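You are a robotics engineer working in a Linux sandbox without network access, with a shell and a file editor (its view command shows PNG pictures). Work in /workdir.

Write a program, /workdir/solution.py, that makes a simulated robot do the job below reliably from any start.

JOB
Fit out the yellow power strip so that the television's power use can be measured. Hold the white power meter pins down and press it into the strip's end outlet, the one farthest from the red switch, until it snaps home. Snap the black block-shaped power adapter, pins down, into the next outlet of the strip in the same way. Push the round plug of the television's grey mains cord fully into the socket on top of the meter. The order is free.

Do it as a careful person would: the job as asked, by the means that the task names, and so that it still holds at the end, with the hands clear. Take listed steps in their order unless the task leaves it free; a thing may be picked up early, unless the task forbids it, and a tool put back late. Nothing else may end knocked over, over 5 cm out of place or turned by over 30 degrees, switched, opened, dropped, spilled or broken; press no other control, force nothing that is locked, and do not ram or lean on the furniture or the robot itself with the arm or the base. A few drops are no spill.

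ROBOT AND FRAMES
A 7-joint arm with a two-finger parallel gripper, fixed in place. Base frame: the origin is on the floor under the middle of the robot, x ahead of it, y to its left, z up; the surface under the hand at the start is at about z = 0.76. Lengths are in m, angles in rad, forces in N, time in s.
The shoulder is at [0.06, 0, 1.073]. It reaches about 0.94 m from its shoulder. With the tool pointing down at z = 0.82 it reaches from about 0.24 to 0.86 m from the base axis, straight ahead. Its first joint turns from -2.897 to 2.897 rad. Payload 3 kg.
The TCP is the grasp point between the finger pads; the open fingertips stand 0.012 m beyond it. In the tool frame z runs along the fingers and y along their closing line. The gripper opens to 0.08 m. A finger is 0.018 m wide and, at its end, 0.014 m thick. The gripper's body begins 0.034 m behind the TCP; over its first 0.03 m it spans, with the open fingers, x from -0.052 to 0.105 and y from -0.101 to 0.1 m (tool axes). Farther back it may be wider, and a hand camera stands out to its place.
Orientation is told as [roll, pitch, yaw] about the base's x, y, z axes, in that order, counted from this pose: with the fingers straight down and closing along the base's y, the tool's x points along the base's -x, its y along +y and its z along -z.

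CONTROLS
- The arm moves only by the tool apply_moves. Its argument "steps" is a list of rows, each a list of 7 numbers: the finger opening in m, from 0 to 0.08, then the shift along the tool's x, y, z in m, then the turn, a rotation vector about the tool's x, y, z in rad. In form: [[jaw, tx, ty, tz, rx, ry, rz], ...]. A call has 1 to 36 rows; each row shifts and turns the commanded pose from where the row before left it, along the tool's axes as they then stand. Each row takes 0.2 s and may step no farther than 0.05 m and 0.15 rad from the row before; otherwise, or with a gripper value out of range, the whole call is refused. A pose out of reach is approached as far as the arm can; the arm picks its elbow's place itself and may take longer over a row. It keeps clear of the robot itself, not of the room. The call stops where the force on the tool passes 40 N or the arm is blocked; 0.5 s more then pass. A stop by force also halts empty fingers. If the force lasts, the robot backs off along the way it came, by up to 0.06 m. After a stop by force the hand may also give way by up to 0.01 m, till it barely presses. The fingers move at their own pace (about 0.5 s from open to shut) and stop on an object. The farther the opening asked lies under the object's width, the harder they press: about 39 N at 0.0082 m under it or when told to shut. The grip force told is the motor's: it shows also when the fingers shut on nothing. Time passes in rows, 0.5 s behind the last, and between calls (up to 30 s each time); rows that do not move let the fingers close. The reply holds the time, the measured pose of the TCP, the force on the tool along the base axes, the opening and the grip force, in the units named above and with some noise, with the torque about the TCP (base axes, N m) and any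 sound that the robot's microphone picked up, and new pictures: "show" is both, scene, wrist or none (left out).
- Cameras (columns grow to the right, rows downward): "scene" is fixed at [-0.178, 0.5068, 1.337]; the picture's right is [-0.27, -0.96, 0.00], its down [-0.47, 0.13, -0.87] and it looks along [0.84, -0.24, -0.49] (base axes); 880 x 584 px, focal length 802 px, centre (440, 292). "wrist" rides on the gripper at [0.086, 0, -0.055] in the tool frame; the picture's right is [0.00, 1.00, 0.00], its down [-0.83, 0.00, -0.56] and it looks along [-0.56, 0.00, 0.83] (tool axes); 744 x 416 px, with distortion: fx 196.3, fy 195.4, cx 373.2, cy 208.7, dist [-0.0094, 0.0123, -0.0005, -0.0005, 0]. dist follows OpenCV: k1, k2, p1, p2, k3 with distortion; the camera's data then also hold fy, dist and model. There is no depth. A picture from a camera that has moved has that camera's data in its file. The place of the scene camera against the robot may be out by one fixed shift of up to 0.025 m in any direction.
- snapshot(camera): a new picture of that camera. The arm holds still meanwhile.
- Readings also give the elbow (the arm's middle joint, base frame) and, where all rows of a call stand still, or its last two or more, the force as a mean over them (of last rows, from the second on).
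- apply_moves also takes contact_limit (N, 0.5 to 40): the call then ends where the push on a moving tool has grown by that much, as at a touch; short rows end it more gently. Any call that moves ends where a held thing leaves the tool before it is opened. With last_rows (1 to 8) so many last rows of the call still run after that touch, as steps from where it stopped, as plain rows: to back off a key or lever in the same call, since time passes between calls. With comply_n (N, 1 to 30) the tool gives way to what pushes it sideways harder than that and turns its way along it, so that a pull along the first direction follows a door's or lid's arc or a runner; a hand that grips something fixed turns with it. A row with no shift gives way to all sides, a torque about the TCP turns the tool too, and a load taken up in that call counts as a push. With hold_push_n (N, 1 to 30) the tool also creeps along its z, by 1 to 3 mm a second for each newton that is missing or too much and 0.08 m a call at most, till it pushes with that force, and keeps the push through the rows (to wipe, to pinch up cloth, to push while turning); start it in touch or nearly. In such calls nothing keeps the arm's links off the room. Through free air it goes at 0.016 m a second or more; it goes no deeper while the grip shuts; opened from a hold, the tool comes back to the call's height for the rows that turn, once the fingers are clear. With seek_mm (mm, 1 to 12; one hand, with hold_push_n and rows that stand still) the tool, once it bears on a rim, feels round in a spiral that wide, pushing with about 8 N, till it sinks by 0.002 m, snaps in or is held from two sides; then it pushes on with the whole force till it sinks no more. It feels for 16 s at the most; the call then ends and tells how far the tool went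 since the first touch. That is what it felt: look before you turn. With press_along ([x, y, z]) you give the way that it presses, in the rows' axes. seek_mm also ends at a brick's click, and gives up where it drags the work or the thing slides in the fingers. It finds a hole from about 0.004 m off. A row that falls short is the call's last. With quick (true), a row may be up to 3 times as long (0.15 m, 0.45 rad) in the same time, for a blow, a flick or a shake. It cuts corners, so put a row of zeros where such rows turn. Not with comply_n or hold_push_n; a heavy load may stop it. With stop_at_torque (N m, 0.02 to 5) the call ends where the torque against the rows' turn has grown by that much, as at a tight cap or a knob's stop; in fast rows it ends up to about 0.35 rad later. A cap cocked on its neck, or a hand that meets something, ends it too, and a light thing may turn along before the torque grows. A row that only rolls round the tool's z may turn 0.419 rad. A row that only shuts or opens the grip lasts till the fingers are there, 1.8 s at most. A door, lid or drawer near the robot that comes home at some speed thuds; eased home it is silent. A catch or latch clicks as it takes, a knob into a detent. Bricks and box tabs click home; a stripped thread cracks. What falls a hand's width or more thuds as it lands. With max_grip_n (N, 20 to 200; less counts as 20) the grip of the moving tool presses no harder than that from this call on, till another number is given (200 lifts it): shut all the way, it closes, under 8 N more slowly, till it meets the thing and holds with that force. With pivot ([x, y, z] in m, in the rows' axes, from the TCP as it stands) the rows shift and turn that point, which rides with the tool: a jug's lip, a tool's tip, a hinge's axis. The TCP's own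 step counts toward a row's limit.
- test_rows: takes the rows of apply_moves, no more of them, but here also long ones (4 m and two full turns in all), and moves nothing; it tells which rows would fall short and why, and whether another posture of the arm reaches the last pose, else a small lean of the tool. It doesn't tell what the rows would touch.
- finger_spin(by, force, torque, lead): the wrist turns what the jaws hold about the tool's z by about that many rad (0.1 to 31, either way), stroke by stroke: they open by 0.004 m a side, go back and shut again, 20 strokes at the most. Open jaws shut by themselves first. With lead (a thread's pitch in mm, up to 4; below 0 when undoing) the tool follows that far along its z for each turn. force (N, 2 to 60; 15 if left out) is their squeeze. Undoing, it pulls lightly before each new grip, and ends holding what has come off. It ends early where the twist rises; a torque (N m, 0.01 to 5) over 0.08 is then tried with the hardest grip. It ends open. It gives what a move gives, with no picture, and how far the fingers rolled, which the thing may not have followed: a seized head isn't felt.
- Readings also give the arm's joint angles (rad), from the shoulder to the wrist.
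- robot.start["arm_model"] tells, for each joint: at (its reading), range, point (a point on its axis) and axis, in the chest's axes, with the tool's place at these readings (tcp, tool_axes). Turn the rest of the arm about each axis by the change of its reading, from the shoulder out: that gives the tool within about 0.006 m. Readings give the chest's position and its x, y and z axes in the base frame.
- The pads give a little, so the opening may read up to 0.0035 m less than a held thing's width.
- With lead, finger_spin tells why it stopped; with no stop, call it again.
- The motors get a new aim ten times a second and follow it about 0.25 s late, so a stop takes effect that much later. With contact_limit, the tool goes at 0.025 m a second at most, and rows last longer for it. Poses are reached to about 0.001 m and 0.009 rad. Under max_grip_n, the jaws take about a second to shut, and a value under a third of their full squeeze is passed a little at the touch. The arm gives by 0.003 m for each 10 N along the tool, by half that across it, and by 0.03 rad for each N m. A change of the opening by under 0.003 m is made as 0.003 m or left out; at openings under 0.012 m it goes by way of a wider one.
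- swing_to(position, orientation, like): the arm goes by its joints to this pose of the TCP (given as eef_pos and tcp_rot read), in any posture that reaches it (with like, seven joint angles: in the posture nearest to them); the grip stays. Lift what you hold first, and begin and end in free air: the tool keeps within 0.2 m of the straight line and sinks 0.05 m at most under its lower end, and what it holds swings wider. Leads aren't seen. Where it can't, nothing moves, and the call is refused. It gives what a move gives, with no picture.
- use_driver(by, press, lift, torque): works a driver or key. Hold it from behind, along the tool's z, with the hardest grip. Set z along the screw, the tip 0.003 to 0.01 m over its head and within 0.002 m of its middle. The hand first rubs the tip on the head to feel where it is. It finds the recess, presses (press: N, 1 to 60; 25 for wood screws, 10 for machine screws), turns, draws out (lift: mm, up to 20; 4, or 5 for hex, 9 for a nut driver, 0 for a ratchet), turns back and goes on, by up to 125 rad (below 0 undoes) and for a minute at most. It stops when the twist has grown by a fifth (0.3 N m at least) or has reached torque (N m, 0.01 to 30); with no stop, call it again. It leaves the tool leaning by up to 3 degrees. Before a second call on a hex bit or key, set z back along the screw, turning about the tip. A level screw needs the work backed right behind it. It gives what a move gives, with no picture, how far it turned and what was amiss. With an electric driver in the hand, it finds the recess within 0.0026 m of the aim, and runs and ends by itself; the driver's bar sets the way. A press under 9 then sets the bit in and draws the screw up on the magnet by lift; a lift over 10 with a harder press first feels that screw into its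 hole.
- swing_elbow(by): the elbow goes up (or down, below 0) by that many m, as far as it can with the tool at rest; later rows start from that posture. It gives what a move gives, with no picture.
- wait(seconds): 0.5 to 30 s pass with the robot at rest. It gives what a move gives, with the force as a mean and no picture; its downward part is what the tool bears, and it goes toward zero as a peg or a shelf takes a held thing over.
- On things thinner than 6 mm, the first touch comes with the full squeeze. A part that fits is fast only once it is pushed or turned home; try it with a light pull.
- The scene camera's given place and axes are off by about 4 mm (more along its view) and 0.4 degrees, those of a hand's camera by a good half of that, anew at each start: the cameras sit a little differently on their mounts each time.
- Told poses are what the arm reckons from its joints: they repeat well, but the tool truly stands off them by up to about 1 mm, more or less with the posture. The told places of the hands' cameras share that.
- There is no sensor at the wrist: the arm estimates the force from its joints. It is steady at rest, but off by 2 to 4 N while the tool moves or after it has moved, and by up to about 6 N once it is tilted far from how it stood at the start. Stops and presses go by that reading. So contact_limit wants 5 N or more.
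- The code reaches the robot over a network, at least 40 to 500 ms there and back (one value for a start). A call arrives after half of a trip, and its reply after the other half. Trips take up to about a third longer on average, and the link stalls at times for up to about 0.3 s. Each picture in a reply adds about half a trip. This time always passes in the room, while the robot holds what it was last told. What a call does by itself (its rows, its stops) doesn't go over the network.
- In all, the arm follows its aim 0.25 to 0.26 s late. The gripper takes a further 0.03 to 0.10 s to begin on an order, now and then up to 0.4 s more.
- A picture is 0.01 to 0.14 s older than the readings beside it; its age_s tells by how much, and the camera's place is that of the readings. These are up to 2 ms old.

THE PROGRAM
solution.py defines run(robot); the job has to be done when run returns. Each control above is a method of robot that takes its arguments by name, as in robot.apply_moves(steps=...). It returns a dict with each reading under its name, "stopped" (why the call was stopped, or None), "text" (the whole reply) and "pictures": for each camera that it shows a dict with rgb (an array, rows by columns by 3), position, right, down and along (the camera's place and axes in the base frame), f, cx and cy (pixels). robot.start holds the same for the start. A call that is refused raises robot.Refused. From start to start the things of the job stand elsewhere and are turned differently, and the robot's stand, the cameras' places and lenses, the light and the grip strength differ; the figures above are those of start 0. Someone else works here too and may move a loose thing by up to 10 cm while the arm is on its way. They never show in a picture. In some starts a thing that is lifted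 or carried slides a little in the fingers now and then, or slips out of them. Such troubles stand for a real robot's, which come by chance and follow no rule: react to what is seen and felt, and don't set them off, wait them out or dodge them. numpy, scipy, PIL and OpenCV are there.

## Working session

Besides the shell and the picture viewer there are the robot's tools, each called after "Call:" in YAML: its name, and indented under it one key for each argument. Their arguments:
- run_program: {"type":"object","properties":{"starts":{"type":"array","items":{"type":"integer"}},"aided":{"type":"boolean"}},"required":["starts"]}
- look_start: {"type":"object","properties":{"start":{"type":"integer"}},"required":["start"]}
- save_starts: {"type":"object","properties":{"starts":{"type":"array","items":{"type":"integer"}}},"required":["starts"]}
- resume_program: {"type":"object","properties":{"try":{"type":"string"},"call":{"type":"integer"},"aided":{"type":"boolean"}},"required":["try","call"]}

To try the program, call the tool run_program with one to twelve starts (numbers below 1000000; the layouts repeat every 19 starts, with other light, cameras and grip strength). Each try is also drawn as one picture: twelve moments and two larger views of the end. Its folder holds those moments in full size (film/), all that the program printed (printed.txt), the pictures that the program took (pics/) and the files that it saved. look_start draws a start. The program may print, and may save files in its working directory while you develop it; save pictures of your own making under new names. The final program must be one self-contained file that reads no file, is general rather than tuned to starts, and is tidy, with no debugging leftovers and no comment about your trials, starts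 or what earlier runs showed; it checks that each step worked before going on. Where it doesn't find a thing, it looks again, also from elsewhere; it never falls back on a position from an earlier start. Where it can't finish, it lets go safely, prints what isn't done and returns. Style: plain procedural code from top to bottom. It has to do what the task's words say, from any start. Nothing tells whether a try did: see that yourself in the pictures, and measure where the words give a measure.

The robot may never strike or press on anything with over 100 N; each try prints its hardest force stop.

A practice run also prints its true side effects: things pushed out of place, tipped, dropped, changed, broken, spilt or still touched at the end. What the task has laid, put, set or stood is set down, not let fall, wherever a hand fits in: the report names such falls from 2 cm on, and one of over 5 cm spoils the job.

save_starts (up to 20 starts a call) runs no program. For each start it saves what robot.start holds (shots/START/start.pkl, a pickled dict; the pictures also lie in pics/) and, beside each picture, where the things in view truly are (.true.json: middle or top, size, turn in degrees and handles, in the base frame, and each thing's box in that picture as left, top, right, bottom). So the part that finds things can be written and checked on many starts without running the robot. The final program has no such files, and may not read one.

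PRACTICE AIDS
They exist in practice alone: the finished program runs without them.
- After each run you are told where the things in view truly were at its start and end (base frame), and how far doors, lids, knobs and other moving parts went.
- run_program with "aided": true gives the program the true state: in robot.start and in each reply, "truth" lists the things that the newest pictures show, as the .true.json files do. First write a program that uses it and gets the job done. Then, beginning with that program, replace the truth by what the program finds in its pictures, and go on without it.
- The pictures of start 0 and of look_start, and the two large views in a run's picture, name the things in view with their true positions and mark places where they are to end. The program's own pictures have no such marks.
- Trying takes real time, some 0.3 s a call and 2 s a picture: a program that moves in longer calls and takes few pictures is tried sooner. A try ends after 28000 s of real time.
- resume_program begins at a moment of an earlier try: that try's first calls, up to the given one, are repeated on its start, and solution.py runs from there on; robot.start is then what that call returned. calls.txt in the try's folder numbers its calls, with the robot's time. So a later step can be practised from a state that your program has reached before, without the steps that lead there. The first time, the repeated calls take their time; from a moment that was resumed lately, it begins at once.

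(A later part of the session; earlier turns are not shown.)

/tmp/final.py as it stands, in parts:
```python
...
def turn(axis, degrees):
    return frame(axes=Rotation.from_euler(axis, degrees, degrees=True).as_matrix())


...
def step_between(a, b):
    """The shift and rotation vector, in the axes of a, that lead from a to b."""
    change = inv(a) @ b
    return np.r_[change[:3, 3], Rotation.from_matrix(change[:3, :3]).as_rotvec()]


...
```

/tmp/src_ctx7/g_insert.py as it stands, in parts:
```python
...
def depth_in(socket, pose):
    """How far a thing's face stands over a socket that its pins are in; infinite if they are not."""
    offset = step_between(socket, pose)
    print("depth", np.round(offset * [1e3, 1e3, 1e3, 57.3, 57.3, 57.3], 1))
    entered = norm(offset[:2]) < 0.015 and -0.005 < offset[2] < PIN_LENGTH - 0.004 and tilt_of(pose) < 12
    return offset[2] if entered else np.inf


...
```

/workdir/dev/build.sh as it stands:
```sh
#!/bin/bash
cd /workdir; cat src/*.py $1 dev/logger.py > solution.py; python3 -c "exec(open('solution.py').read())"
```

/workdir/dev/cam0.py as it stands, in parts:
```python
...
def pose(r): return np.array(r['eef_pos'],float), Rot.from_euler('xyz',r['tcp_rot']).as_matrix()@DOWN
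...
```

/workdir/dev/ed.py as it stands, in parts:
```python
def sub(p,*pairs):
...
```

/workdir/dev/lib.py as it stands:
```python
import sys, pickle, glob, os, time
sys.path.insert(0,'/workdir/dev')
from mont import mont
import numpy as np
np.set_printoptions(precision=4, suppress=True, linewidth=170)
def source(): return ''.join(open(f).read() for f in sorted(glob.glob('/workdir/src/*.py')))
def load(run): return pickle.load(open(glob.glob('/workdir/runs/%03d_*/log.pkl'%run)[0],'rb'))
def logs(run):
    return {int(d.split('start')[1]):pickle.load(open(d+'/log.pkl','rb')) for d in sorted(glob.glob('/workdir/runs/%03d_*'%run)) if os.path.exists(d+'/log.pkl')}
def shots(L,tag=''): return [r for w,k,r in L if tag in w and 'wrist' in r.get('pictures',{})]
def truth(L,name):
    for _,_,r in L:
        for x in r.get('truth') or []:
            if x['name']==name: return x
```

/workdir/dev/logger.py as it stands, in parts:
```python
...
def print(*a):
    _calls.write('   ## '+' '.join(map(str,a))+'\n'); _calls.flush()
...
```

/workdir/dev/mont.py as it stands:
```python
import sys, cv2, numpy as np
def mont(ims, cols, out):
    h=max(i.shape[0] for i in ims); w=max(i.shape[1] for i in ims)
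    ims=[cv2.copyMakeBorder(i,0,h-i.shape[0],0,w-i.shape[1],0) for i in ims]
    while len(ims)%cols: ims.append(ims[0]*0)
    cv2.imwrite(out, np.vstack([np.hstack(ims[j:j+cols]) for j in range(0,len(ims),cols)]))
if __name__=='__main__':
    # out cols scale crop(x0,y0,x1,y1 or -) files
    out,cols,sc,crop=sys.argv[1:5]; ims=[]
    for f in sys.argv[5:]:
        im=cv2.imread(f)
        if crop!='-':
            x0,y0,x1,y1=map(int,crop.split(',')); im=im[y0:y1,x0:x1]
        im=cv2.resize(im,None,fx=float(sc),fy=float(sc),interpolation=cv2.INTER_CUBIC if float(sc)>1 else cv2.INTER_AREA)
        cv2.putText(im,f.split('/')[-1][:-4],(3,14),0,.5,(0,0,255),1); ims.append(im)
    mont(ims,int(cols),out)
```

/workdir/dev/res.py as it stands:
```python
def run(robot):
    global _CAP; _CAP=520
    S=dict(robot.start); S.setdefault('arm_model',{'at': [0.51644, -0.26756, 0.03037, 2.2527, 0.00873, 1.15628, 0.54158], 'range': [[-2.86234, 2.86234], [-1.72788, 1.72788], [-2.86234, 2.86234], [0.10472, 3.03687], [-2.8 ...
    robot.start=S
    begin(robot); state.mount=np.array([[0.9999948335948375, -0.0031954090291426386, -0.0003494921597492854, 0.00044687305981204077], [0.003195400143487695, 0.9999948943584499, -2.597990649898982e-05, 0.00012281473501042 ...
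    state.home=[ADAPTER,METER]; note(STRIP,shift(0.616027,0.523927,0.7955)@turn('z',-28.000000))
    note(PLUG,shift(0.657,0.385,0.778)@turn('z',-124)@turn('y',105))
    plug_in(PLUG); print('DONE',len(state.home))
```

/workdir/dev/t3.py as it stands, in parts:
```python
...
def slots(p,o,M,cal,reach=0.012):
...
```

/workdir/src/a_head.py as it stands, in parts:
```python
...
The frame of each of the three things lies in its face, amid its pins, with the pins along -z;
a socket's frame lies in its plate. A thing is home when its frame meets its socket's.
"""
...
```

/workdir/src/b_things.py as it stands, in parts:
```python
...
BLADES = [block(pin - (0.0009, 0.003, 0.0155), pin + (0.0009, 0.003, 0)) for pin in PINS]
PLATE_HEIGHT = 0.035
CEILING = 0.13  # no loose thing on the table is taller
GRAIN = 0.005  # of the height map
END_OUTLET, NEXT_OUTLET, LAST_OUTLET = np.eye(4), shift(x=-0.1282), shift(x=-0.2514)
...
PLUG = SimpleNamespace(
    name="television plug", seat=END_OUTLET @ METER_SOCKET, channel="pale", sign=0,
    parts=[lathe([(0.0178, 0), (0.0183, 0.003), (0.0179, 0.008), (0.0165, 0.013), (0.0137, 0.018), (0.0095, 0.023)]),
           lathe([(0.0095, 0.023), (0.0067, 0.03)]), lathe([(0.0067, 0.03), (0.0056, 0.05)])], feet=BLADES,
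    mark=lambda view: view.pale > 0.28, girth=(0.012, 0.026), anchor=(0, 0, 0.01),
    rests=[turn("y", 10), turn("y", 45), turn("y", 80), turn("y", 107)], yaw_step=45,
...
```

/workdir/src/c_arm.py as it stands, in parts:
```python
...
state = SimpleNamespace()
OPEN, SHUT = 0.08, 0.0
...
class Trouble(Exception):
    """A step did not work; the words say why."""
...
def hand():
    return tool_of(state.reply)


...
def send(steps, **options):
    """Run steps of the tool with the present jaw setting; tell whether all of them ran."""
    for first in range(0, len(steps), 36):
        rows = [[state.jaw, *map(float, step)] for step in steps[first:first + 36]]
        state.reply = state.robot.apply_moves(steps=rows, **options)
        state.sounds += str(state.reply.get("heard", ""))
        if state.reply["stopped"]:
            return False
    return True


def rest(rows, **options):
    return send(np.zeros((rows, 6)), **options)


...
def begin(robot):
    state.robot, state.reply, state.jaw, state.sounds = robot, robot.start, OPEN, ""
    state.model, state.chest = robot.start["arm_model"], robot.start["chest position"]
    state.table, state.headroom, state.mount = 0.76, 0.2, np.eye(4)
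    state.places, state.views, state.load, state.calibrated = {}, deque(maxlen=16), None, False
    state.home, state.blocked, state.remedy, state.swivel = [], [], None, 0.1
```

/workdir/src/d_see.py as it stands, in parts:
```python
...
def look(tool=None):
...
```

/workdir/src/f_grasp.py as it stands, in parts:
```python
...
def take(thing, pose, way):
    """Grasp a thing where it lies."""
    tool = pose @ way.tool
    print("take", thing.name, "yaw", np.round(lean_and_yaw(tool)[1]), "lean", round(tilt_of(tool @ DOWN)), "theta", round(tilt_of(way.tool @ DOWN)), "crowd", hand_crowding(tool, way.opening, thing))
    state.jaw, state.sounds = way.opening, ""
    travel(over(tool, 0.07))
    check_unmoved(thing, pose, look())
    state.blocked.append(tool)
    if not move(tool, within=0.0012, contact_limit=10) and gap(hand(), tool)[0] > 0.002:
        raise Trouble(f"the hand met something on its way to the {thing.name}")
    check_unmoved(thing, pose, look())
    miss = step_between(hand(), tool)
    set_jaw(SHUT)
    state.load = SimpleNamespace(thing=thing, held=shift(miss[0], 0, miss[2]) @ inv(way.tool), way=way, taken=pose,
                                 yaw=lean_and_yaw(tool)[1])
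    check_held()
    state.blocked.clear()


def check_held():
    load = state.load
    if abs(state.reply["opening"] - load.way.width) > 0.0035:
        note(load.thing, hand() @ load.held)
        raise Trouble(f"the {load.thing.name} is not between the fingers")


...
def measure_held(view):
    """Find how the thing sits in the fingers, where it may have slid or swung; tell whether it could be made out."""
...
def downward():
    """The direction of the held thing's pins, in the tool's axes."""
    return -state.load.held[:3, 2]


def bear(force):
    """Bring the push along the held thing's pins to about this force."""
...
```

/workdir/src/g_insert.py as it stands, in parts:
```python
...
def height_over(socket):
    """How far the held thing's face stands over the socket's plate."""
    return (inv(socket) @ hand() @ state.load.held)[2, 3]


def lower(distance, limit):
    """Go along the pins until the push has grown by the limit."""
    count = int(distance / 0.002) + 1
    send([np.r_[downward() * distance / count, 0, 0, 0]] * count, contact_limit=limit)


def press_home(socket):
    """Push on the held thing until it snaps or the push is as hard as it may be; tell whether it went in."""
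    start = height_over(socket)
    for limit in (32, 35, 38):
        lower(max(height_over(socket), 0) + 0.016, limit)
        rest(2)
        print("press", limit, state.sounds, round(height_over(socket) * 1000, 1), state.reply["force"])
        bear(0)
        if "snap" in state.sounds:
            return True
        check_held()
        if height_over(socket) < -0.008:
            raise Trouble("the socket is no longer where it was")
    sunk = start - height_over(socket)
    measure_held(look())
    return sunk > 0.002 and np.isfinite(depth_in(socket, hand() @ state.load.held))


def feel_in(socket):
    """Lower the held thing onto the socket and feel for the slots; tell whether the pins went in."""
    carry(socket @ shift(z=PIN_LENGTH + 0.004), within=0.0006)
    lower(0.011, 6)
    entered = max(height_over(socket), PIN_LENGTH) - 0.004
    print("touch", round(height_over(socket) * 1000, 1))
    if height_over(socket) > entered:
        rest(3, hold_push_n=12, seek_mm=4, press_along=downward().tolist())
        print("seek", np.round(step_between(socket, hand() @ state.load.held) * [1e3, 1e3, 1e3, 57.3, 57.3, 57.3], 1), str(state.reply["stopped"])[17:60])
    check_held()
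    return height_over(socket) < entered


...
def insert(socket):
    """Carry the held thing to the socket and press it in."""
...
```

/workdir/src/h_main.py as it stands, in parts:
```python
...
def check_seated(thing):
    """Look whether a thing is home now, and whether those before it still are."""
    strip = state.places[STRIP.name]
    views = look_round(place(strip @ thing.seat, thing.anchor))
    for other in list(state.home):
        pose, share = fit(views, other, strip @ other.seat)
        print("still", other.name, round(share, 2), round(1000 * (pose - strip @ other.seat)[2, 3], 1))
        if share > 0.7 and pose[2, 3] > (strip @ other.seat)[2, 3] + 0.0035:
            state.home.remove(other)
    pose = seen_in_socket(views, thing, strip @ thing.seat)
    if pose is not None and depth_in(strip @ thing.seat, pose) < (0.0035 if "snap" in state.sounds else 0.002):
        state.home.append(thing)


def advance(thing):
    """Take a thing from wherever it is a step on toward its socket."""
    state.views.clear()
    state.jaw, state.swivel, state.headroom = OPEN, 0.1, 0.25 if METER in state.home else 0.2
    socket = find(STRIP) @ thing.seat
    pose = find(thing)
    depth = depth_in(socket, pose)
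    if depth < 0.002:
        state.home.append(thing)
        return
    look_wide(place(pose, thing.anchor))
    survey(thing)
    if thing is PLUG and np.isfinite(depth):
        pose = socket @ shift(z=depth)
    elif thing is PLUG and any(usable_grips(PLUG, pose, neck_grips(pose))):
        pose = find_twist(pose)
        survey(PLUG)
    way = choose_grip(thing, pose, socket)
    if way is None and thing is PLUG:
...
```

View /workdir/v/a.png

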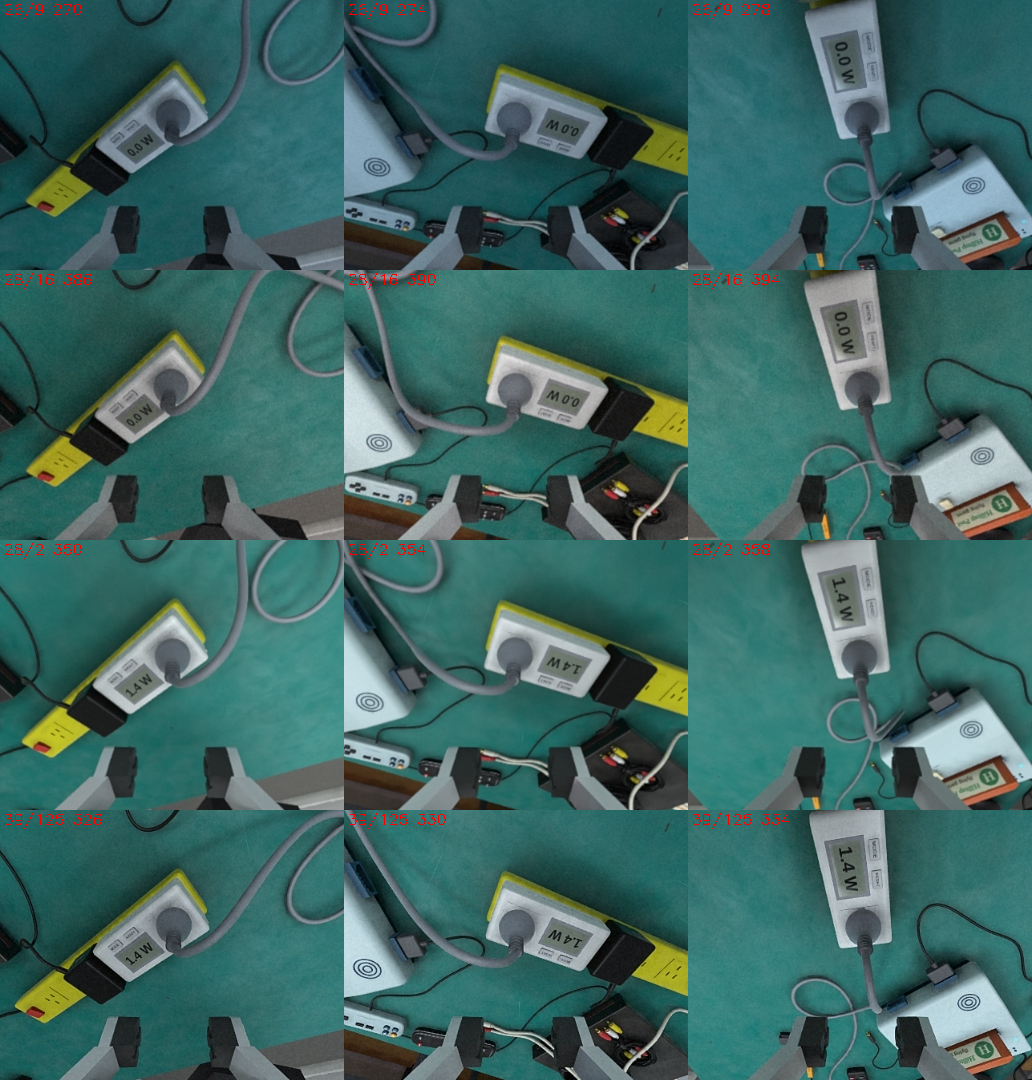

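```bash
cd /workdir/dev; cat > t52.py <<'E'
from lib import *
import cv2
for run in (26,27,28,30,36,39):
  for s,L in logs(run).items():
    idx=[i for i,(w,k,r) in enumerate(L) if w.startswith('lower<press_home') and r['opening']<.02]
    if not idx: continue
    i=idx[0]; last=[r for w,k,r in L if r.get('truth')][-1]['truth']
    P=[x for x in last if x['name']=='television plug']; O=[x for x in last if x['name']=='meter outlet']
    if not P or not O: continue
    O=np.array(O[0]['centre']); sn=[j-i for j in range(i-2,len(L)) if 'snap' in str(L[j][2].get('heard'))]
    f=lambda j:np.round((np.array(L[j][2]['eef_pos'])-O)*1e3,1)
    print(run,s,i,'before',f(i-1),'after',f(i),'F',L[i][2]['force'],'T',L[i][2]['torque'],'rot',np.round(np.degrees(L[i][2]['tcp_rot'])),'snap',sn,'tilt',P[0]['tilt'])
E
python3 t52.py | sed 's/  */ /g'
```

```text
26 10 305 before [ 0. 3.6 60.8] after [ 0.9 8.7 60.5] F [-3.2, -1.1, 5.4] T [0.21, -0.17, 0.13] rot [-2. 17. 78.] snap [] tilt 116
26 16 761 before [-2.1 1.2 52.3] after [-2.5 2.2 52.2] F [-3.1, 1.9, 6.1] T [-0.59, 0.3, -0.06] rot [ -1. -32. -27.] snap [] tilt 3
26 6 289 before [-2.3 1.3 54.1] after [-1.9 1.8 48. ] F [-4.0, -5.4, 26.7] T [-0.05, -0.02, 0.07] rot [ 1. -35. -12.] snap [0] tilt 0
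26 9 238 before [ 1.3 0.5 49.6] after [ 2.5 2.2 45.3] F [-5.3, -3.5, 29.9] T [-0.39, -0.12, 0.11] rot [ 1. 1. -166.] snap [] tilt 4
28 10 276 before [-1.4 1.5 49.9] after [-0.6 2.8 44.3] F [-2.2, -2.1, 8.4] T [0.07, -0.26, 0.18] rot [ -0. -1. 118.] snap [0] tilt 0
28 11 284 before [-4.1 4.9 52.5] after [-1.5 4.7 46.8] F [1.4, -1.9, 28.0] T [-0.3, 0.36, 0.05] rot [-2. 0. 14.] snap [0] tilt 2
28 12 261 before [-0.3 1.4 50. ] after [ 0.7 2.2 44.5] F [-6.6, -4.9, 30.3] T [0.0, 0.13, 0.09] rot [ 0. -3. -72.] snap [0] tilt 2
28 14 307 before [-0.9 2.4 58.5] after [-0.4 3.5 48.4] F [-2.3, 1.1, -6.2] T [-0.16, 0.09, -0.12] rot [ 0. -10. -66.] snap [0] tilt 0
28 16 359 before [ 0.7 2.1 49.8] after [ 1.6 2.4 45.5] F [-1.2, 0.9, 4.4] T [-0.36, 0.15, 0.34] rot [ 1. -2. -154.] snap [] tilt 4
28 2 336 before [ 0.1 -1.7 61.3] after [ 1.8 0.1 56.5] F [-3.0, -2.2, 22.8] T [-0.07, 0.34, -0.07] rot [ -3. 8. -152.] snap [3] tilt 2
28 3 269 before [-0.4 3.1 53.4] after [ 0.5 2.6 47.9] F [-0.9, -0.5, 4.1] T [-0.08, -0.1, -0.16] rot [ -2. -14. -23.] snap [0] tilt 2
28 8 547 before [-0.6 -1.6 55.1] after [ 1.6 0.2 50. ] F [-2.6, -2.5, 28.0] T [-0.27, 0.08, 0.29] rot [ 1. -8. 10.] snap [0] tilt 2
30 115 275 before [-0.9 0.6 49.2] after [-0.1 0.7 43.7] F [-7.2, -6.7, 28.5] T [-0.2, 0.24, -0.05] rot [ 0. -4. -41.] snap [0] tilt 0
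30 118 300 before [ 3.1 -0.8 53.9] after [ 3.1 1. 47.1] F [-4.5, -6.3, 29.0] T [-0.15, -0.05, 0.21] rot [ -1. 43. 168.] snap [0] tilt 0
30 119 279 before [-1.7 -2.9 49.5] after [-0.7 -0.6 44.5] F [8.8, 2.8, 32.7] T [0.15, -0.51, 0.01] rot [ 1. -0. -38.] snap [0] tilt 1
30 121 247 before [ 1.5 1.7 52. ] after [ 2.8 1.2 45.9] F [-0.8, -3.9, 31.5] T [-0.3, -0.02, 0.1] rot [ -1. -46. 4.] snap [0] tilt 0
30 127 481 before [ 0.6 1.4 52.2] after [ 1.6 1.5 46.4] F [1.4, -6.6, 32.5] T [0.02, 0.03, 0.34] rot [ -1. 44. 178.] snap [0] tilt 0
30 129 258 before [ 0.2 3.2 50.1] after [ 1.7 3.3 45. ] F [-0.7, -2.1, 6.6] T [0.27, 0.07, 0.09] rot [-2. -1. -3.] snap [0] tilt 2
30 131 252 before [-0.9 2.2 51.4] after [ 0.1 2.4 46.3] F [-1.1, -2.4, 4.5] T [0.01, 0.03, -0.02] rot [ -0. -22. -53.] snap [0] tilt 1
30 132 296 before [-1.2 1.8 50.4] after [-0.4 2.1 44.9] F [-2.6, -7.2, 29.0] T [0.2, 0.49, 0.02] rot [ 0. 3. 107.] snap [0] tilt 2
36 116 349 before [-0.5 0.7 50.5] after [ 0.9 1.3 44.7] F [-3.7, -4.7, 27.3] T [-0.12, 0.26, 0.21] rot [ -0. -1. -22.] snap [0] tilt 1
36 117 360 before [-1.2 1.7 49.3] after [-0.1 2. 44.3] F [-5.1, -8.4, 27.4] T [-0.03, 0.47, -0.07] rot [ 0. -3. -22.] snap [0] tilt 0
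36 120 358 before [-0.5 -0.4 49.6] after [ 0.2 0.1 44.3] F [-1.0, -2.4, 4.5] T [-0.11, 0.12, -0.05] rot [ 1. -10. -24.] snap [0] tilt 1
36 122 353 before [ 1.6 -0.3 49.3] after [ 1.9 0.4 43.9] F [-0.7, -2.0, 1.2] T [0.1, -0.13, 0.13] rot [ -0. -1. 108.] snap [0] tilt 0
36 123 355 before [ 2.3 -3.1 51.4] after [ 2.7 -1.1 45.4] F [-5.5, -5.8, 30.2] T [0.17, 0.44, 0.02] rot [ 1. -11. -44.] snap [0] tilt 2
36 124 348 before [ 1.1 0.1 49.4] after [ 1.4 0.9 44.1] F [-3.2, -3.8, 3.2] T [0.21, -0.4, 0.13] rot [ -1. -1. -52.] snap [0] tilt 1
39 125 294 before [ 1.8 -0.5 51.2] after [ 2.9 1.1 46.5] F [-6.6, -4.5, 30.1] T [-0.14, -0.07, -0.08] rot [ -0. -3. -164.] snap [9] tilt 2
39 128 285 before [-0.4 0.9 50. ] after [ 0.6 1.4 44.9] F [-4.4, -5.6, 25.8] T [-0.29, 0.21, 0.06] rot [ -0. -0. -12.] snap [0] tilt 1
```

```bash
cd /workdir; cat > solution.py <<'E'
import numpy as np
def run(robot):
    def rep(tag,r):
        T=[(x['centre'],x['tilt']) for x in r.get('truth') or [] if x['name']=='television plug']
        open('out.txt','a').write(' '.join(map(str,(tag,r['time_s'],r['eef_pos'],np.round(np.degrees(r['tcp_rot']),1),r['force'],r['torque'],r.get('heard'),T,r['stopped'])))+'\n')
    z=[[0.0]*7]
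    rep('start',robot.apply_moves(steps=z,show='wrist'))
    for i in range(3):
        rep('float',robot.apply_moves(steps=z*10,hold_push_n=28,comply_n=2,press_along=[0,0,1],show='wrist'))
E
```

```text
(no output)
```

Call:
resume_program:
  try: "028_start16"
  call: 360
  aided: true

```text
start 16: the program ran to its end; ended at 628 s after 4 calls; force stops 0; side effects: tv plug is still touched; tv cord is still touched; picture: runs/040_start16/film.png
truly, at the start (base frame, m): second board outlet middle [0.493, 0.499, 0.794], turned -33.0 degrees; right board outlet middle [0.6, 0.43, 0.794], turned -33.0 degrees; television plug middle [0.508, 0.326, 0.793], turned -162.0 degrees; meter outlet middle [0.435, 0.272, 0.82], turned -49.0 degrees; power adapter middle [0.379, 0.436, 0.791], turned -45.0 degrees; meter mode key middle [0.407, 0.334, 0.804], slid to -0.0 (shut 0.0, open 0.001); power board switch middle [0.347, 0.593, 0.796], turned to 12.0 degrees (shut -12.0, open 12.0); meter reset key middle [0.423, 0.316, 0.81], slid to -0.0 (shut 0.0, open 0.001); power meter middle [0.417, 0.293, 0.782], turned -49.0 degrees
truly, at the end (base frame, m): television plug middle [0.599, 0.42, 0.858], turned -34.0 degrees; meter outlet middle [0.598, 0.418, 0.838], turned -34.0 degrees; meter reset key middle [0.574, 0.459, 0.839], slid to -0.0 (shut 0.0, open 0.001); power meter middle [0.568, 0.439, 0.809], turned -34.0 degrees; meter mode key middle [0.554, 0.472, 0.84], slid to -0.0 (shut 0.0, open 0.001); power adapter middle [0.488, 0.489, 0.811], turned -34.0 degrees; power board middle [0.476, 0.502, 0.777], turned -34.0 degrees; gamepad plug middle [0.756, 0.451, 0.791], turned -91.0 degrees; gamepad cord middle [0.772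, 0.524, 0.767]; phono plug middle [0.718, 0.665, 0.765], turned -37.0 degrees; adapter cord middle [0.785, 0.631, 0.771]; sixteen-bit game console middle [0.891, 0.403, 0.794], turned -91.0 degrees; phono plug middle [0.731, 0.679, 0.765], turned -27.0 degrees; power board switch middle [0.346, 0.589, 0.796], turned to 12.0 degrees (shut -12.0, open 12.0); universal remote right key middle [0.767, 0.715, 0.779], slid to -0.0 (shut 0.0, open 0.001); universal remote av key middle [0.781, 0.707, 0.779], slid to -0.0 (shut 0.0, open 0.001)
truly, parts that move: meter mode key slides from 0 (shut) to 1 (open) mm: -0 at the start, -0 to -0 on the way, -0 at the end; power board switch turns from -12 (shut) to 12 (open) degrees: 12 at the start, 12 to 12 on the way, 12 at the end; meter reset key slides from 0 (shut) to 1 (open) mm: -0 at the start, -0 to -0 on the way, -0 at the end; console power switch slides from 0 (shut) to 12 (open) mm: 12 at the start, 12 to 12 on the way, 12 at the end; console reset button slides from 0 (shut) to 3 (open) mm: -0 at the start, -0 to -0 on the way, -0 at the end; universal remote right key slides from 0 (shut) to 1 (open) mm: -0 at the start, -0 to -0 on the way, -0 at the end; universal remote av key slides from 0 (shut) to 1 (open) mm: -0 at the start, -0 to -0 on the way, -0 at the end
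```

```bash
cd /workdir; cat runs/040*/out.txt | cut -c1-260
```

```text
start 620.0 [0.6005, 0.4215, 0.8838] [   0.8   -2.2 -154.1] [1.7, 2.7, 3.4] [-0.32, 0.07, 0.27] None [([0.6, 0.42, 0.858], 5)] None
float 622.7 [0.6001, 0.4211, 0.8835] [   0.6   -1.5 -154. ] [-1.6, 1.5, 28.2] [-0.24, 0.09, 0.36] None [([0.6, 0.42, 0.858], 4)] None
float 625.4 [0.5995, 0.4207, 0.8831] [   0.6   -1.4 -154. ] [0.5, 1.6, 27.1] [-0.16, 0.0, 0.38] None [([0.6, 0.42, 0.858], 4)] None
float 628.0 [0.5995, 0.4206, 0.8831] [   0.6   -1.4 -154. ] [0.1, 1.4, 27.2] [-0.18, 0.02, 0.38] None [([0.599, 0.42, 0.858], 3)] None
```

```bash
cd /workdir; cat > solution.py <<'E'
import numpy as np
def run(robot):
    def rep(tag,r):
        T=[(x['centre'],x.get('tilt'),x['yaw']) for x in r.get('truth') or [] if x['name'] in('television plug','meter outlet')]
        open('out.txt','a').write(' '.join(map(str,(tag,r['time_s'],r['eef_pos'],np.round(np.degrees(r['tcp_rot']),1),r['force'],r['torque'],r.get('heard'),T,r['stopped'])))+'\n')
    z=[[0.0]*7]
    rep('start',robot.apply_moves(steps=z,show='wrist'))
    rep('push',robot.apply_moves(steps=z*6,hold_push_n=25,press_along=[0,0,1],show='wrist'))
    for d in ((1,0),(-1,0),(-1,0),(1,0),(0,1),(0,-1),(0,-1),(0,1)):
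        rep(d,robot.apply_moves(steps=[[0,d[0]*.001,d[1]*.001,0,0,0,0]]*3,hold_push_n=25,press_along=[0,0,1],show='wrist'))
E
```

```text
(no output)
```

Call:
resume_program:
  try: "028_start16"
  call: 360
  aided: true

```text
start 16: the program ran to its end; ended at 632 s after 10 calls; force stops 0; side effects: tv plug is still touched; tv cord is still touched; picture: runs/041_start16/film.png
truly, at the start (base frame, m): second board outlet middle [0.493, 0.499, 0.794], turned -33.0 degrees; right board outlet middle [0.6, 0.43, 0.794], turned -33.0 degrees; television plug middle [0.508, 0.326, 0.793], turned -162.0 degrees; meter outlet middle [0.435, 0.272, 0.82], turned -49.0 degrees; power adapter middle [0.379, 0.436, 0.791], turned -45.0 degrees; meter mode key middle [0.407, 0.334, 0.804], slid to -0.0 (shut 0.0, open 0.001); power board switch middle [0.347, 0.593, 0.796], turned to 12.0 degrees (shut -12.0, open 12.0); meter reset key middle [0.423, 0.316, 0.81], slid to -0.0 (shut 0.0, open 0.001); power meter middle [0.417, 0.293, 0.782], turned -49.0 degrees
truly, at the end (base frame, m): television plug middle [0.6, 0.421, 0.858], turned -34.0 degrees; meter outlet middle [0.599, 0.419, 0.838], turned -34.0 degrees; meter reset key middle [0.574, 0.459, 0.84], slid to -0.0 (shut 0.0, open 0.001); power meter middle [0.569, 0.44, 0.809], turned -34.0 degrees; meter mode key middle [0.554, 0.473, 0.84], slid to -0.0 (shut 0.0, open 0.001); power adapter middle [0.489, 0.49, 0.811], turned -34.0 degrees; power board middle [0.476, 0.502, 0.777], turned -34.0 degrees; gamepad plug middle [0.756, 0.451, 0.791], turned -91.0 degrees; gamepad cord middle [0.772, 0.524, 0.767]; phono plug middle [0.718, 0.665, 0.765], turned -37.0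 degrees; adapter cord middle [0.785, 0.631, 0.771]; sixteen-bit game console middle [0.891, 0.403, 0.794], turned -91.0 degrees; phono plug middle [0.731, 0.679, 0.765], turned -27.0 degrees; power board switch middle [0.347, 0.589, 0.796], turned to 12.0 degrees (shut -12.0, open 12.0); universal remote right key middle [0.767, 0.715, 0.779], slid to -0.0 (shut 0.0, open 0.001); universal remote av key middle [0.781, 0.707, 0.779], slid to -0.0 (shut 0.0, open 0.001)
truly, parts that move: meter mode key slides from 0 (shut) to 1 (open) mm: -0 at the start, -0 to -0 on the way, -0 at the end; power board switch turns from -12 (shut) to 12 (open) degrees: 12 at the start, 12 to 12 on the way, 12 at the end; meter reset key slides from 0 (shut) to 1 (open) mm: -0 at the start, -0 to -0 on the way, -0 at the end; universal remote right key slides from 0 (shut) to 1 (open) mm: -0 at the start, -0 to -0 on the way, -0 at the end; universal remote av key slides from 0 (shut) to 1 (open) mm: -0 at the start, -0 to -0 on the way, -0 at the end
```

```bash
cd /workdir; cat runs/041*/out.txt | cut -c1-260
```

```text
start 620.0 [0.6005, 0.4215, 0.8838] [   0.8   -2.2 -154.1] [1.7, 2.7, 3.4] [-0.32, 0.07, 0.27] None [([0.6, 0.42, 0.858], 5, -34.0), ([0.598, 0.418, 0.838], 0, -34.0)] None
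push 621.9 [0.6006, 0.4216, 0.8837] [   0.8   -2.  -154.1] [-4.6, -1.4, 24.8] [-0.41, 0.28, 0.23] None [([0.6, 0.42, 0.858], 5, -34.0), ([0.598, 0.418, 0.838], 0, -34.0)] None
(1, 0) 623.2 [0.6011, 0.4223, 0.8837] [   0.9   -2.2 -154.1] [-7.8, -3.2, 25.4] [-0.64, 0.16, 0.27] None [([0.601, 0.421, 0.859], 5, -34.0), ([0.599, 0.419, 0.839], 0, -34.0)] None
(-1, 0) 624.4 [0.6007, 0.4218, 0.8836] [   0.7   -1.8 -154.1] [-1.0, 0.5, 22.2] [-0.39, 0.23, 0.27] None [([0.6, 0.421, 0.858], 5, -34.0), ([0.599, 0.419, 0.838], 0, -34.0)] None
(-1, 0) 625.7 [0.6002, 0.4216, 0.8835] [   0.7   -1.3 -154.1] [3.6, 2.2, 23.8] [-0.14, 0.07, 0.17] None [([0.6, 0.421, 0.858], 4, -34.0), ([0.599, 0.419, 0.838], 0, -34.0)] None
(1, 0) 627.0 [0.6004, 0.4217, 0.8834] [   0.7   -1.6 -154. ] [-4.5, -1.9, 25.4] [-0.23, 0.17, 0.17] None [([0.6, 0.421, 0.858], 4, -34.0), ([0.599, 0.419, 0.838], 0, -34.0)] None
(0, 1) 628.4 [0.6006, 0.4216, 0.8834] [   0.5   -1.7 -154. ] [-4.2, 1.9, 24.6] [-0.21, 0.21, 0.16] None [([0.6, 0.421, 0.858], 4, -34.0), ([0.599, 0.419, 0.838], 0, -34.0)] None
(0, -1) 629.7 [0.6006, 0.4216, 0.8834] [   0.6   -1.7 -154. ] [-2.1, -0.5, 24.6] [-0.18, 0.2, 0.18] None [([0.6, 0.421, 0.858], 4, -34.0), ([0.599, 0.419, 0.838], 0, -34.0)] None
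(0, -1) 631.0 [0.6007, 0.4222, 0.8834] [   0.9   -1.7 -154.1] [-1.7, -5.5, 24.9] [-0.34, 0.19, 0.11] None [([0.601, 0.421, 0.858], 4, -34.0), ([0.599, 0.419, 0.839], 0, -34.0)] None
(0, 1) 632.2 [0.6006, 0.422, 0.8834] [   0.7   -1.6 -154.1] [-1.2, -0.2, 22.4] [-0.27, 0.15, 0.11] None [([0.6, 0.421, 0.858], 4, -34.0), ([0.599, 0.419, 0.838], 0, -34.0)] None
```

```bash
cd /workdir; cat > solution.py <<'E'
import numpy as np
def run(robot):
    def rep(tag,r):
        T=[(x['centre'],x.get('tilt'),x['yaw']) for x in r.get('truth') or [] if x['name'] in('television plug','meter outlet')]
        open('out.txt','a').write(' '.join(map(str,(tag,r['time_s'],r['eef_pos'],np.round(np.degrees(r['tcp_rot']),1),r['force'],r['torque'],r.get('heard'),T,r['stopped'])))+'\n')
    z=[[0.0]*7]
    rep('start',robot.apply_moves(steps=z,show='wrist'))
    rep('push',robot.apply_moves(steps=z*6,hold_push_n=25,press_along=[0,0,1],show='wrist'))
    a=np.radians(1.5)
    for d in ((1,0),(-1,0),(-1,0),(1,0),(0,1),(0,-1),(0,-1),(0,1)):
        rep(d,robot.apply_moves(steps=[[0,-d[1]*a*.044,d[0]*a*.044,0,d[0]*a,d[1]*a,0]]*4,hold_push_n=25,press_along=[0,0,1],show='wrist'))
E
```

```text
(no output)
```

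Call:
resume_program:
  try: "028_start16"
  call: 360
  aided: true

```text
start 16: the program ran to its end; ended at 634 s after 10 calls; force stops 0; side effects: tv plug is still touched; tv cord is still touched; picture: runs/042_start16/film.png
truly, at the start (base frame, m): second board outlet middle [0.493, 0.499, 0.794], turned -33.0 degrees; right board outlet middle [0.6, 0.43, 0.794], turned -33.0 degrees; television plug middle [0.508, 0.326, 0.793], turned -162.0 degrees; meter outlet middle [0.435, 0.272, 0.82], turned -49.0 degrees; power adapter middle [0.379, 0.436, 0.791], turned -45.0 degrees; meter mode key middle [0.407, 0.334, 0.804], slid to -0.0 (shut 0.0, open 0.001); power board switch middle [0.347, 0.593, 0.796], turned to 12.0 degrees (shut -12.0, open 12.0); meter reset key middle [0.423, 0.316, 0.81], slid to -0.0 (shut 0.0, open 0.001); power meter middle [0.417, 0.293, 0.782], turned -49.0 degrees
truly, at the end (base frame, m): television plug middle [0.6, 0.421, 0.857], turned -34.0 degrees; meter outlet middle [0.6, 0.42, 0.838], turned -34.0 degrees; meter reset key middle [0.575, 0.46, 0.839], slid to -0.0 (shut 0.0, open 0.001); power meter middle [0.569, 0.44, 0.809], turned -34.0 degrees; meter mode key middle [0.555, 0.473, 0.839], slid to -0.0 (shut 0.0, open 0.001); power adapter middle [0.489, 0.49, 0.811], turned -34.0 degrees; power board middle [0.477, 0.502, 0.777], turned -34.0 degrees; gamepad plug middle [0.756, 0.451, 0.791], turned -91.0 degrees; gamepad cord middle [0.772, 0.524, 0.767]; phono plug middle [0.718, 0.665, 0.765], turned -37.0 degrees; adapter cord middle [0.785, 0.631, 0.771]; sixteen-bit game console middle [0.891, 0.403, 0.794], turned -91.0 degrees; phono plug middle [0.731, 0.679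, 0.765], turned -27.0 degrees; power board switch middle [0.347, 0.589, 0.796], turned to 12.0 degrees (shut -12.0, open 12.0); universal remote right key middle [0.767, 0.715, 0.779], slid to -0.0 (shut 0.0, open 0.001); universal remote av key middle [0.781, 0.707, 0.779], slid to -0.0 (shut 0.0, open 0.001)
truly, parts that move: meter mode key slides from 0 (shut) to 1 (open) mm: -0 at the start, -0 to -0 on the way, -0 at the end; power board switch turns from -12 (shut) to 12 (open) degrees: 12 at the start, 12 to 12 on the way, 12 at the end; meter reset key slides from 0 (shut) to 1 (open) mm: -0 at the start, -0 to -0 on the way, -0 at the end; universal remote right key slides from 0 (shut) to 1 (open) mm: -0 at the start, -0 to -0 on the way, -0 at the end; universal remote av key slides from 0 (shut) to 1 (open) mm: -0 at the start, -0 to -0 on the way, -0 at the end
```

```bash
cd /workdir; cat runs/042*/out.txt | cut -c1-260
```

```text
start 620.0 [0.6005, 0.4215, 0.8838] [   0.8   -2.2 -154.1] [1.7, 2.7, 3.4] [-0.32, 0.07, 0.27] None [([0.6, 0.42, 0.858], 5, -34.0), ([0.598, 0.418, 0.838], 0, -34.0)] None
push 621.9 [0.6006, 0.4216, 0.8837] [   0.8   -2.  -154.1] [-4.7, -1.2, 24.7] [-0.43, 0.27, 0.25] None [([0.6, 0.42, 0.858], 5, -34.0), ([0.598, 0.418, 0.838], 0, -34.0)] None
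(1, 0) 623.4 [0.6018, 0.4179, 0.8833] [  -4.8   -1.7 -153.9] [-5.1, 2.2, 22.8] [-0.98, 0.09, 0.37] None [([0.601, 0.419, 0.858], 4, -34.0), ([0.598, 0.419, 0.838], 0, -34.0)] None
(-1, 0) 625.0 [0.6005, 0.4213, 0.8831] [   0.2   -1.9 -154.3] [-3.2, -5.9, 23.3] [0.06, 0.29, -0.03] None [([0.6, 0.42, 0.858], 4, -34.0), ([0.599, 0.419, 0.839], 0, -34.0)] None
(-1, 0) 626.5 [0.5999, 0.4252, 0.8837] [   5.8   -1.7 -154.3] [-1.7, -5.0, 26.2] [0.09, 0.36, 0.12] None [([0.6, 0.423, 0.859], 5, -34.0), ([0.6, 0.42, 0.839], 1, -34.0)] None
(1, 0) 628.0 [0.6008, 0.4211, 0.8828] [   0.9   -2.  -153.9] [-3.3, -2.9, 25.6] [-0.39, 0.25, 0.18] snap [([0.6, 0.42, 0.858], 3, -34.0), ([0.599, 0.419, 0.838], 0, -34.0)] None
(0, 1) 629.5 [0.5977, 0.4197, 0.8821] [   0.6    4.2 -154.2] [-0.2, -2.2, 21.5] [-0.14, 0.03, -0.07] None [([0.599, 0.42, 0.857], 0, -34.0), ([0.599, 0.419, 0.838], 0, -34.0)] None
(0, -1) 631.0 [0.6003, 0.4213, 0.8823] [   0.7   -1.5 -154.1] [-6.2, -3.4, 27.5] [-0.52, 0.04, -0.08] None [([0.6, 0.421, 0.857], 2, -34.0), ([0.599, 0.42, 0.839], 0, -34.0)] None
(0, -1) 632.5 [0.6041, 0.4254, 0.8832] [   0.8   -7.1 -153.9] [-8.2, -2.4, 26.2] [-0.32, -0.15, 0.01] None [([0.603, 0.424, 0.858], 4, -34.0), ([0.601, 0.422, 0.84], 2, -34.0)] None
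(0, 1) 634.0 [0.6005, 0.4216, 0.8823] [   0.5   -2.1 -154. ] [-5.6, -4.5, 26.4] [-0.14, 0.41, -0.1] None [([0.6, 0.421, 0.857], 2, -34.0), ([0.599, 0.42, 0.838], 0, -34.0)] None
```

```bash
cd /workdir; cat > /tmp/e.py <<'E'
import sys; sys.path.insert(0,'/workdir/dev')
from ed import sub
sub('c_arm.py',
('''        state.sounds += str(state.reply.get("heard", ""))
''','''        if "snap" in str(state.reply.get("heard")):
            state.snapped.add(state.task)
'''),
('''    state.robot, state.reply, state.jaw, state.sounds = robot, robot.start, OPEN, ""
''','''    state.robot, state.reply, state.jaw = robot, robot.start, OPEN
'''),
('''    state.home, state.blocked, state.remedy, state.swivel = [], [], None, 0.1
''','''    state.task, state.snapped, state.home = None, set(), []
    state.blocked, state.remedy, state.swivel = [], None, 0.1
'''))
sub('f_grasp.py',('''    state.jaw, state.sounds = way.opening, ""
''','''    state.jaw = way.opening
'''))
sub('g_insert.py',(("def press_home","def feel_in"),'''def has_snapped():
    return state.task in state.snapped


def rock():
    """Push on the held thing and rock it on its face until it snaps, in case it is cocked in the slots."""
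    held, last = state.load.held, np.eye(4)
    angles = (4, 7) if state.load.thing is PLUG else (2, 3)
    for angle, side in [(0, 0), *product(angles, range(0, 360, 60)), (0, 0)]:
        tipped = held @ turn("z", side) @ turn("y", angle) @ turn("z", -side) @ inv(held)
        smooth = send([step_between(last, tipped) / 4] * 4, hold_push_n=25, press_along=downward().tolist())
        print("rock", angle, side, has_snapped(), state.reply["force"])
        check_held()
        if has_snapped() or not smooth:
            break
        last = tipped
    bear(0)


def press_home(socket):
    """Push on the held thing until it snaps or the push is as hard as it may be; tell whether its pins went in."""
    start = height_over(socket)
    for limit, give in ((32, 0.016), (36, 0.02)):
        lower(max(height_over(socket), 0) + give, limit)
        rest(2)
        print("press", limit, "snap" * has_snapped(), round(height_over(socket) * 1000, 1), state.reply["force"])
        bear(0)
        if has_snapped():
            return True
        check_held()
        if height_over(socket) < -0.008:
            raise Trouble("the socket is no longer where it was")
    sunk = start - height_over(socket)
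    measure_held(look())
    if np.isinf(depth_in(socket, hand() @ state.load.held)):
        return False
    rock()
    return has_snapped() or sunk > 0.002


'''))
sub('h_main.py',
('''    if pose is not None and depth_in(strip @ thing.seat, pose) < (0.0035 if "snap" in state.sounds else 0.002):
''','''    if has_snapped() and pose is not None and depth_in(strip @ thing.seat, pose) < SEATED:
'''),
('''        if share > 0.7 and pose[2, 3] > (strip @ other.seat)[2, 3] + 0.0035:
''','''        if share > 0.7 and pose[2, 3] > (strip @ other.seat)[2, 3] + SEATED:
'''),
('''    state.views.clear()
''','''    state.views.clear()
    state.task = thing.name
'''),
('''    if depth < 0.002:
        state.home.append(thing)
        return
''','''    if has_snapped() and depth < SEATED:
        state.home.append(thing)
        return
    state.snapped.discard(thing.name)
'''))
sub('b_things.py',('''PLATE_HEIGHT = 0.035
''','''PLATE_HEIGHT = 0.035
SEATED = 0.0035  # a thing that has snapped home is measured no higher than this over its plate
'''))
sub('a_head.py',("A thing is home when its frame meets its socket's.","A thing is home when it has snapped and its frame meets its socket's."))
E
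python3 /tmp/e.py; grep -n "sounds" src/*.py dev/logger.py; python3 dev/mkres.py 28 16 355 200; sed -i 's/    plug_in(PLUG); print/    state.task=PLUG.name; sock=state.places[STRIP.name]@PLUG.seat; state.jaw=SHUT; note(PLUG,sock); t=hand(); way=grip(tool_at(NECK,lean_and_yaw(t)[1]-heading(sock[:3,0])),NECK_WIDTH); state.load=SimpleNamespace(thing=PLUG,held=inv(way.tool),way=way,taken=sock,yaw=0); print(press_home(sock)); let_go(); check_seated(PLUG); print/' dev/res.py; dev/build.sh dev/res.py
```

```text
(no output)
```

Call:
resume_program:
  try: "028_start16"
  call: 360
  aided: true

```text
start 16: the program ran to its end; ended at 667 s after 35 calls; force stops 1, the hardest at 42 N; side effects: none; picture: runs/043_start16/film.png
truly, at the start (base frame, m): second board outlet middle [0.493, 0.499, 0.794], turned -33.0 degrees; right board outlet middle [0.6, 0.43, 0.794], turned -33.0 degrees; television plug middle [0.508, 0.326, 0.793], turned -162.0 degrees; meter outlet middle [0.435, 0.272, 0.82], turned -49.0 degrees; power adapter middle [0.379, 0.436, 0.791], turned -45.0 degrees; meter mode key middle [0.407, 0.334, 0.804], slid to -0.0 (shut 0.0, open 0.001); power board switch middle [0.347, 0.593, 0.796], turned to 12.0 degrees (shut -12.0, open 12.0); meter reset key middle [0.423, 0.316, 0.81], slid to -0.0 (shut 0.0, open 0.001); power meter middle [0.417, 0.293, 0.782], turned -49.0 degrees
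truly, at the end (base frame, m): television plug middle [0.6, 0.421, 0.857], turned -34.0 degrees; meter outlet middle [0.6, 0.42, 0.838], turned -34.0 degrees; meter reset key middle [0.575, 0.46, 0.84], slid to -0.0 (shut 0.0, open 0.001); meter mode key middle [0.555, 0.474, 0.84], slid to -0.0 (shut 0.0, open 0.001); power meter middle [0.569, 0.44, 0.809], turned -34.0 degrees; power adapter middle [0.489, 0.49, 0.811], turned -34.0 degrees; gamepad plug middle [0.756, 0.451, 0.791], turned -91.0 degrees; power board middle [0.477, 0.503, 0.777], turned -34.0 degrees; gamepad cord middle [0.772, 0.524, 0.767]; console power switch middle [0.862, 0.364, 0.832], slid to 0.012 (shut 0.0, open 0.012); game cartridge middle [0.901, 0.403, 0.828], turned -91.0 degrees; phono plug middle [0.718, 0.665, 0.765], turned -37.0 degrees; sixteen-bit game console middle [0.891, 0.403, 0.794], turned -91.0 degrees; adapter cord middle [0.785, 0.631, 0.771]; power board switch middle [0.347, 0.589, 0.796], turned to 12.0 degrees (shut -12.0, open 12.0); phono plug middle [0.731, 0.679, 0.765], turned -27.0 degrees
truly, parts that move: meter mode key slides from 0 (shut) to 1 (open) mm: -0 at the start, -0 to -0 on the way, -0 at the end; power board switch turns from -12 (shut) to 12 (open) degrees: 12 at the start, 12 to 12 on the way, 12 at the end; meter reset key slides from 0 (shut) to 1 (open) mm: -0 at the start, -0 to -0 on the way, -0 at the end; universal remote right key slides from 0 (shut) to 1 (open) mm: -0 at the start, -0 to -0 on the way, -0 at the end; universal remote av key slides from 0 (shut) to 1 (open) mm: -0 at the start, -0 to -0 on the way, -0 at the end; console power switch slides from 0 (shut) to 12 (open) mm: 12 at the start, 12 to 12 on the way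, 12 at the end; console reset button slides from 0 (shut) to 3 (open) mm: -0 at the start, -0 to -0 on the way, -0 at the end
```

```bash
cd /workdir; dev/q.sh 043 | cut -c1-170 | head -70
```

```text
=== 043_start16
2 press 32 2.2 [1.0, 3.3, 4.9]
4 lower<press_home stopped in row 12: the force on the tool passed its limit at
5 press 36 2.1 [0.0, 0.3, 4.5]
8 rock 0 0 False [-6.2, -4.9, 24.3]
9 rock 4 0 False [-7.8, -3.1, 23.9]
10 rock 4 60 False [-5.9, -2.7, 23.2]
11 rock 4 120 False [-5.8, -2.8, 25.6]
12 rock 4 180 False [-2.7, -3.7, 22.6]
13 rock 4 240 True [-4.5, -3.8, 22.8]
18 True
35 DONE 3
```

```bash
cd /workdir; sed -i 's/for limit, give in ((32, 0.016), (36, 0.02)):/for give in (0.016, 0.02):/; s/lower(max(height_over(socket), 0) + give, limit)/lower(max(height_over(socket), 0) + give, 32)/; s/print("press", limit, "snap"/print("press", 32 if give < 0.02 else 35, "snap"/' src/g_insert.py; ls runs/039_start125 runs/039_start125/pics | tail -n 8; cat > dev/ends.py <<'E'
# ends.py run... : the meter's display in the last wrist picture of each try
import sys,glob,cv2,numpy as np
sys.path.insert(0,'/workdir/dev')
from mont import mont
ims=[]
for run in sys.argv[1:]:
    for d in sorted(glob.glob('/workdir/runs/%03d_start*'%int(run))):
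        f=sorted(glob.glob(d+'/pics/*wrist*.png'))
        if len(f)<3: continue
        a=[cv2.imread(p)[y:y+110,x:x+130] for p,x,y in ((f[-2],330,125),)]
        im=cv2.resize(np.hstack(a),None,fx=1.3,fy=1.3,interpolation=cv2.INTER_CUBIC); cv2.putText(im,d.split('/')[-1].replace('_start','/'),(3,12),0,.45,(0,0,255)); ims.append(im)
mont(ims,6,'/workdir/v/a.png')
E
python3 dev/ends.py 28 30 36 39 43
```

```text
331_wrist.json
331_wrist.png
372_wrist.json
372_wrist.png
376_wrist.json
376_wrist.png
380_wrist.json
380_wrist.png
```

View /workdir/v/a.png

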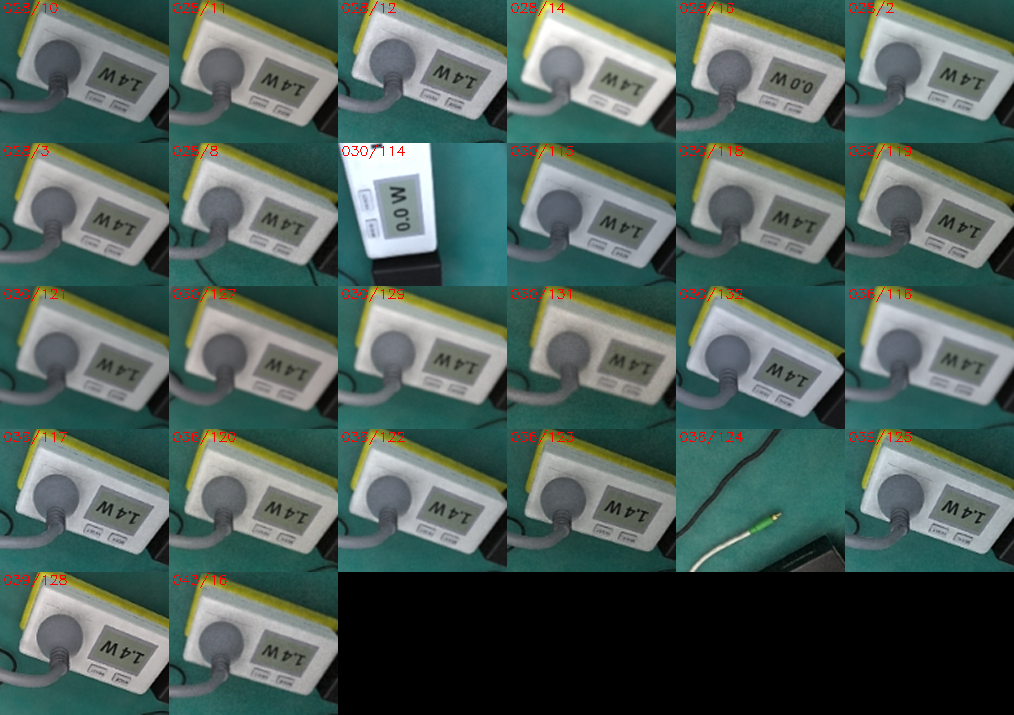

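```bash
cd /workdir; dev/build.sh
```

```text
(no output)
```

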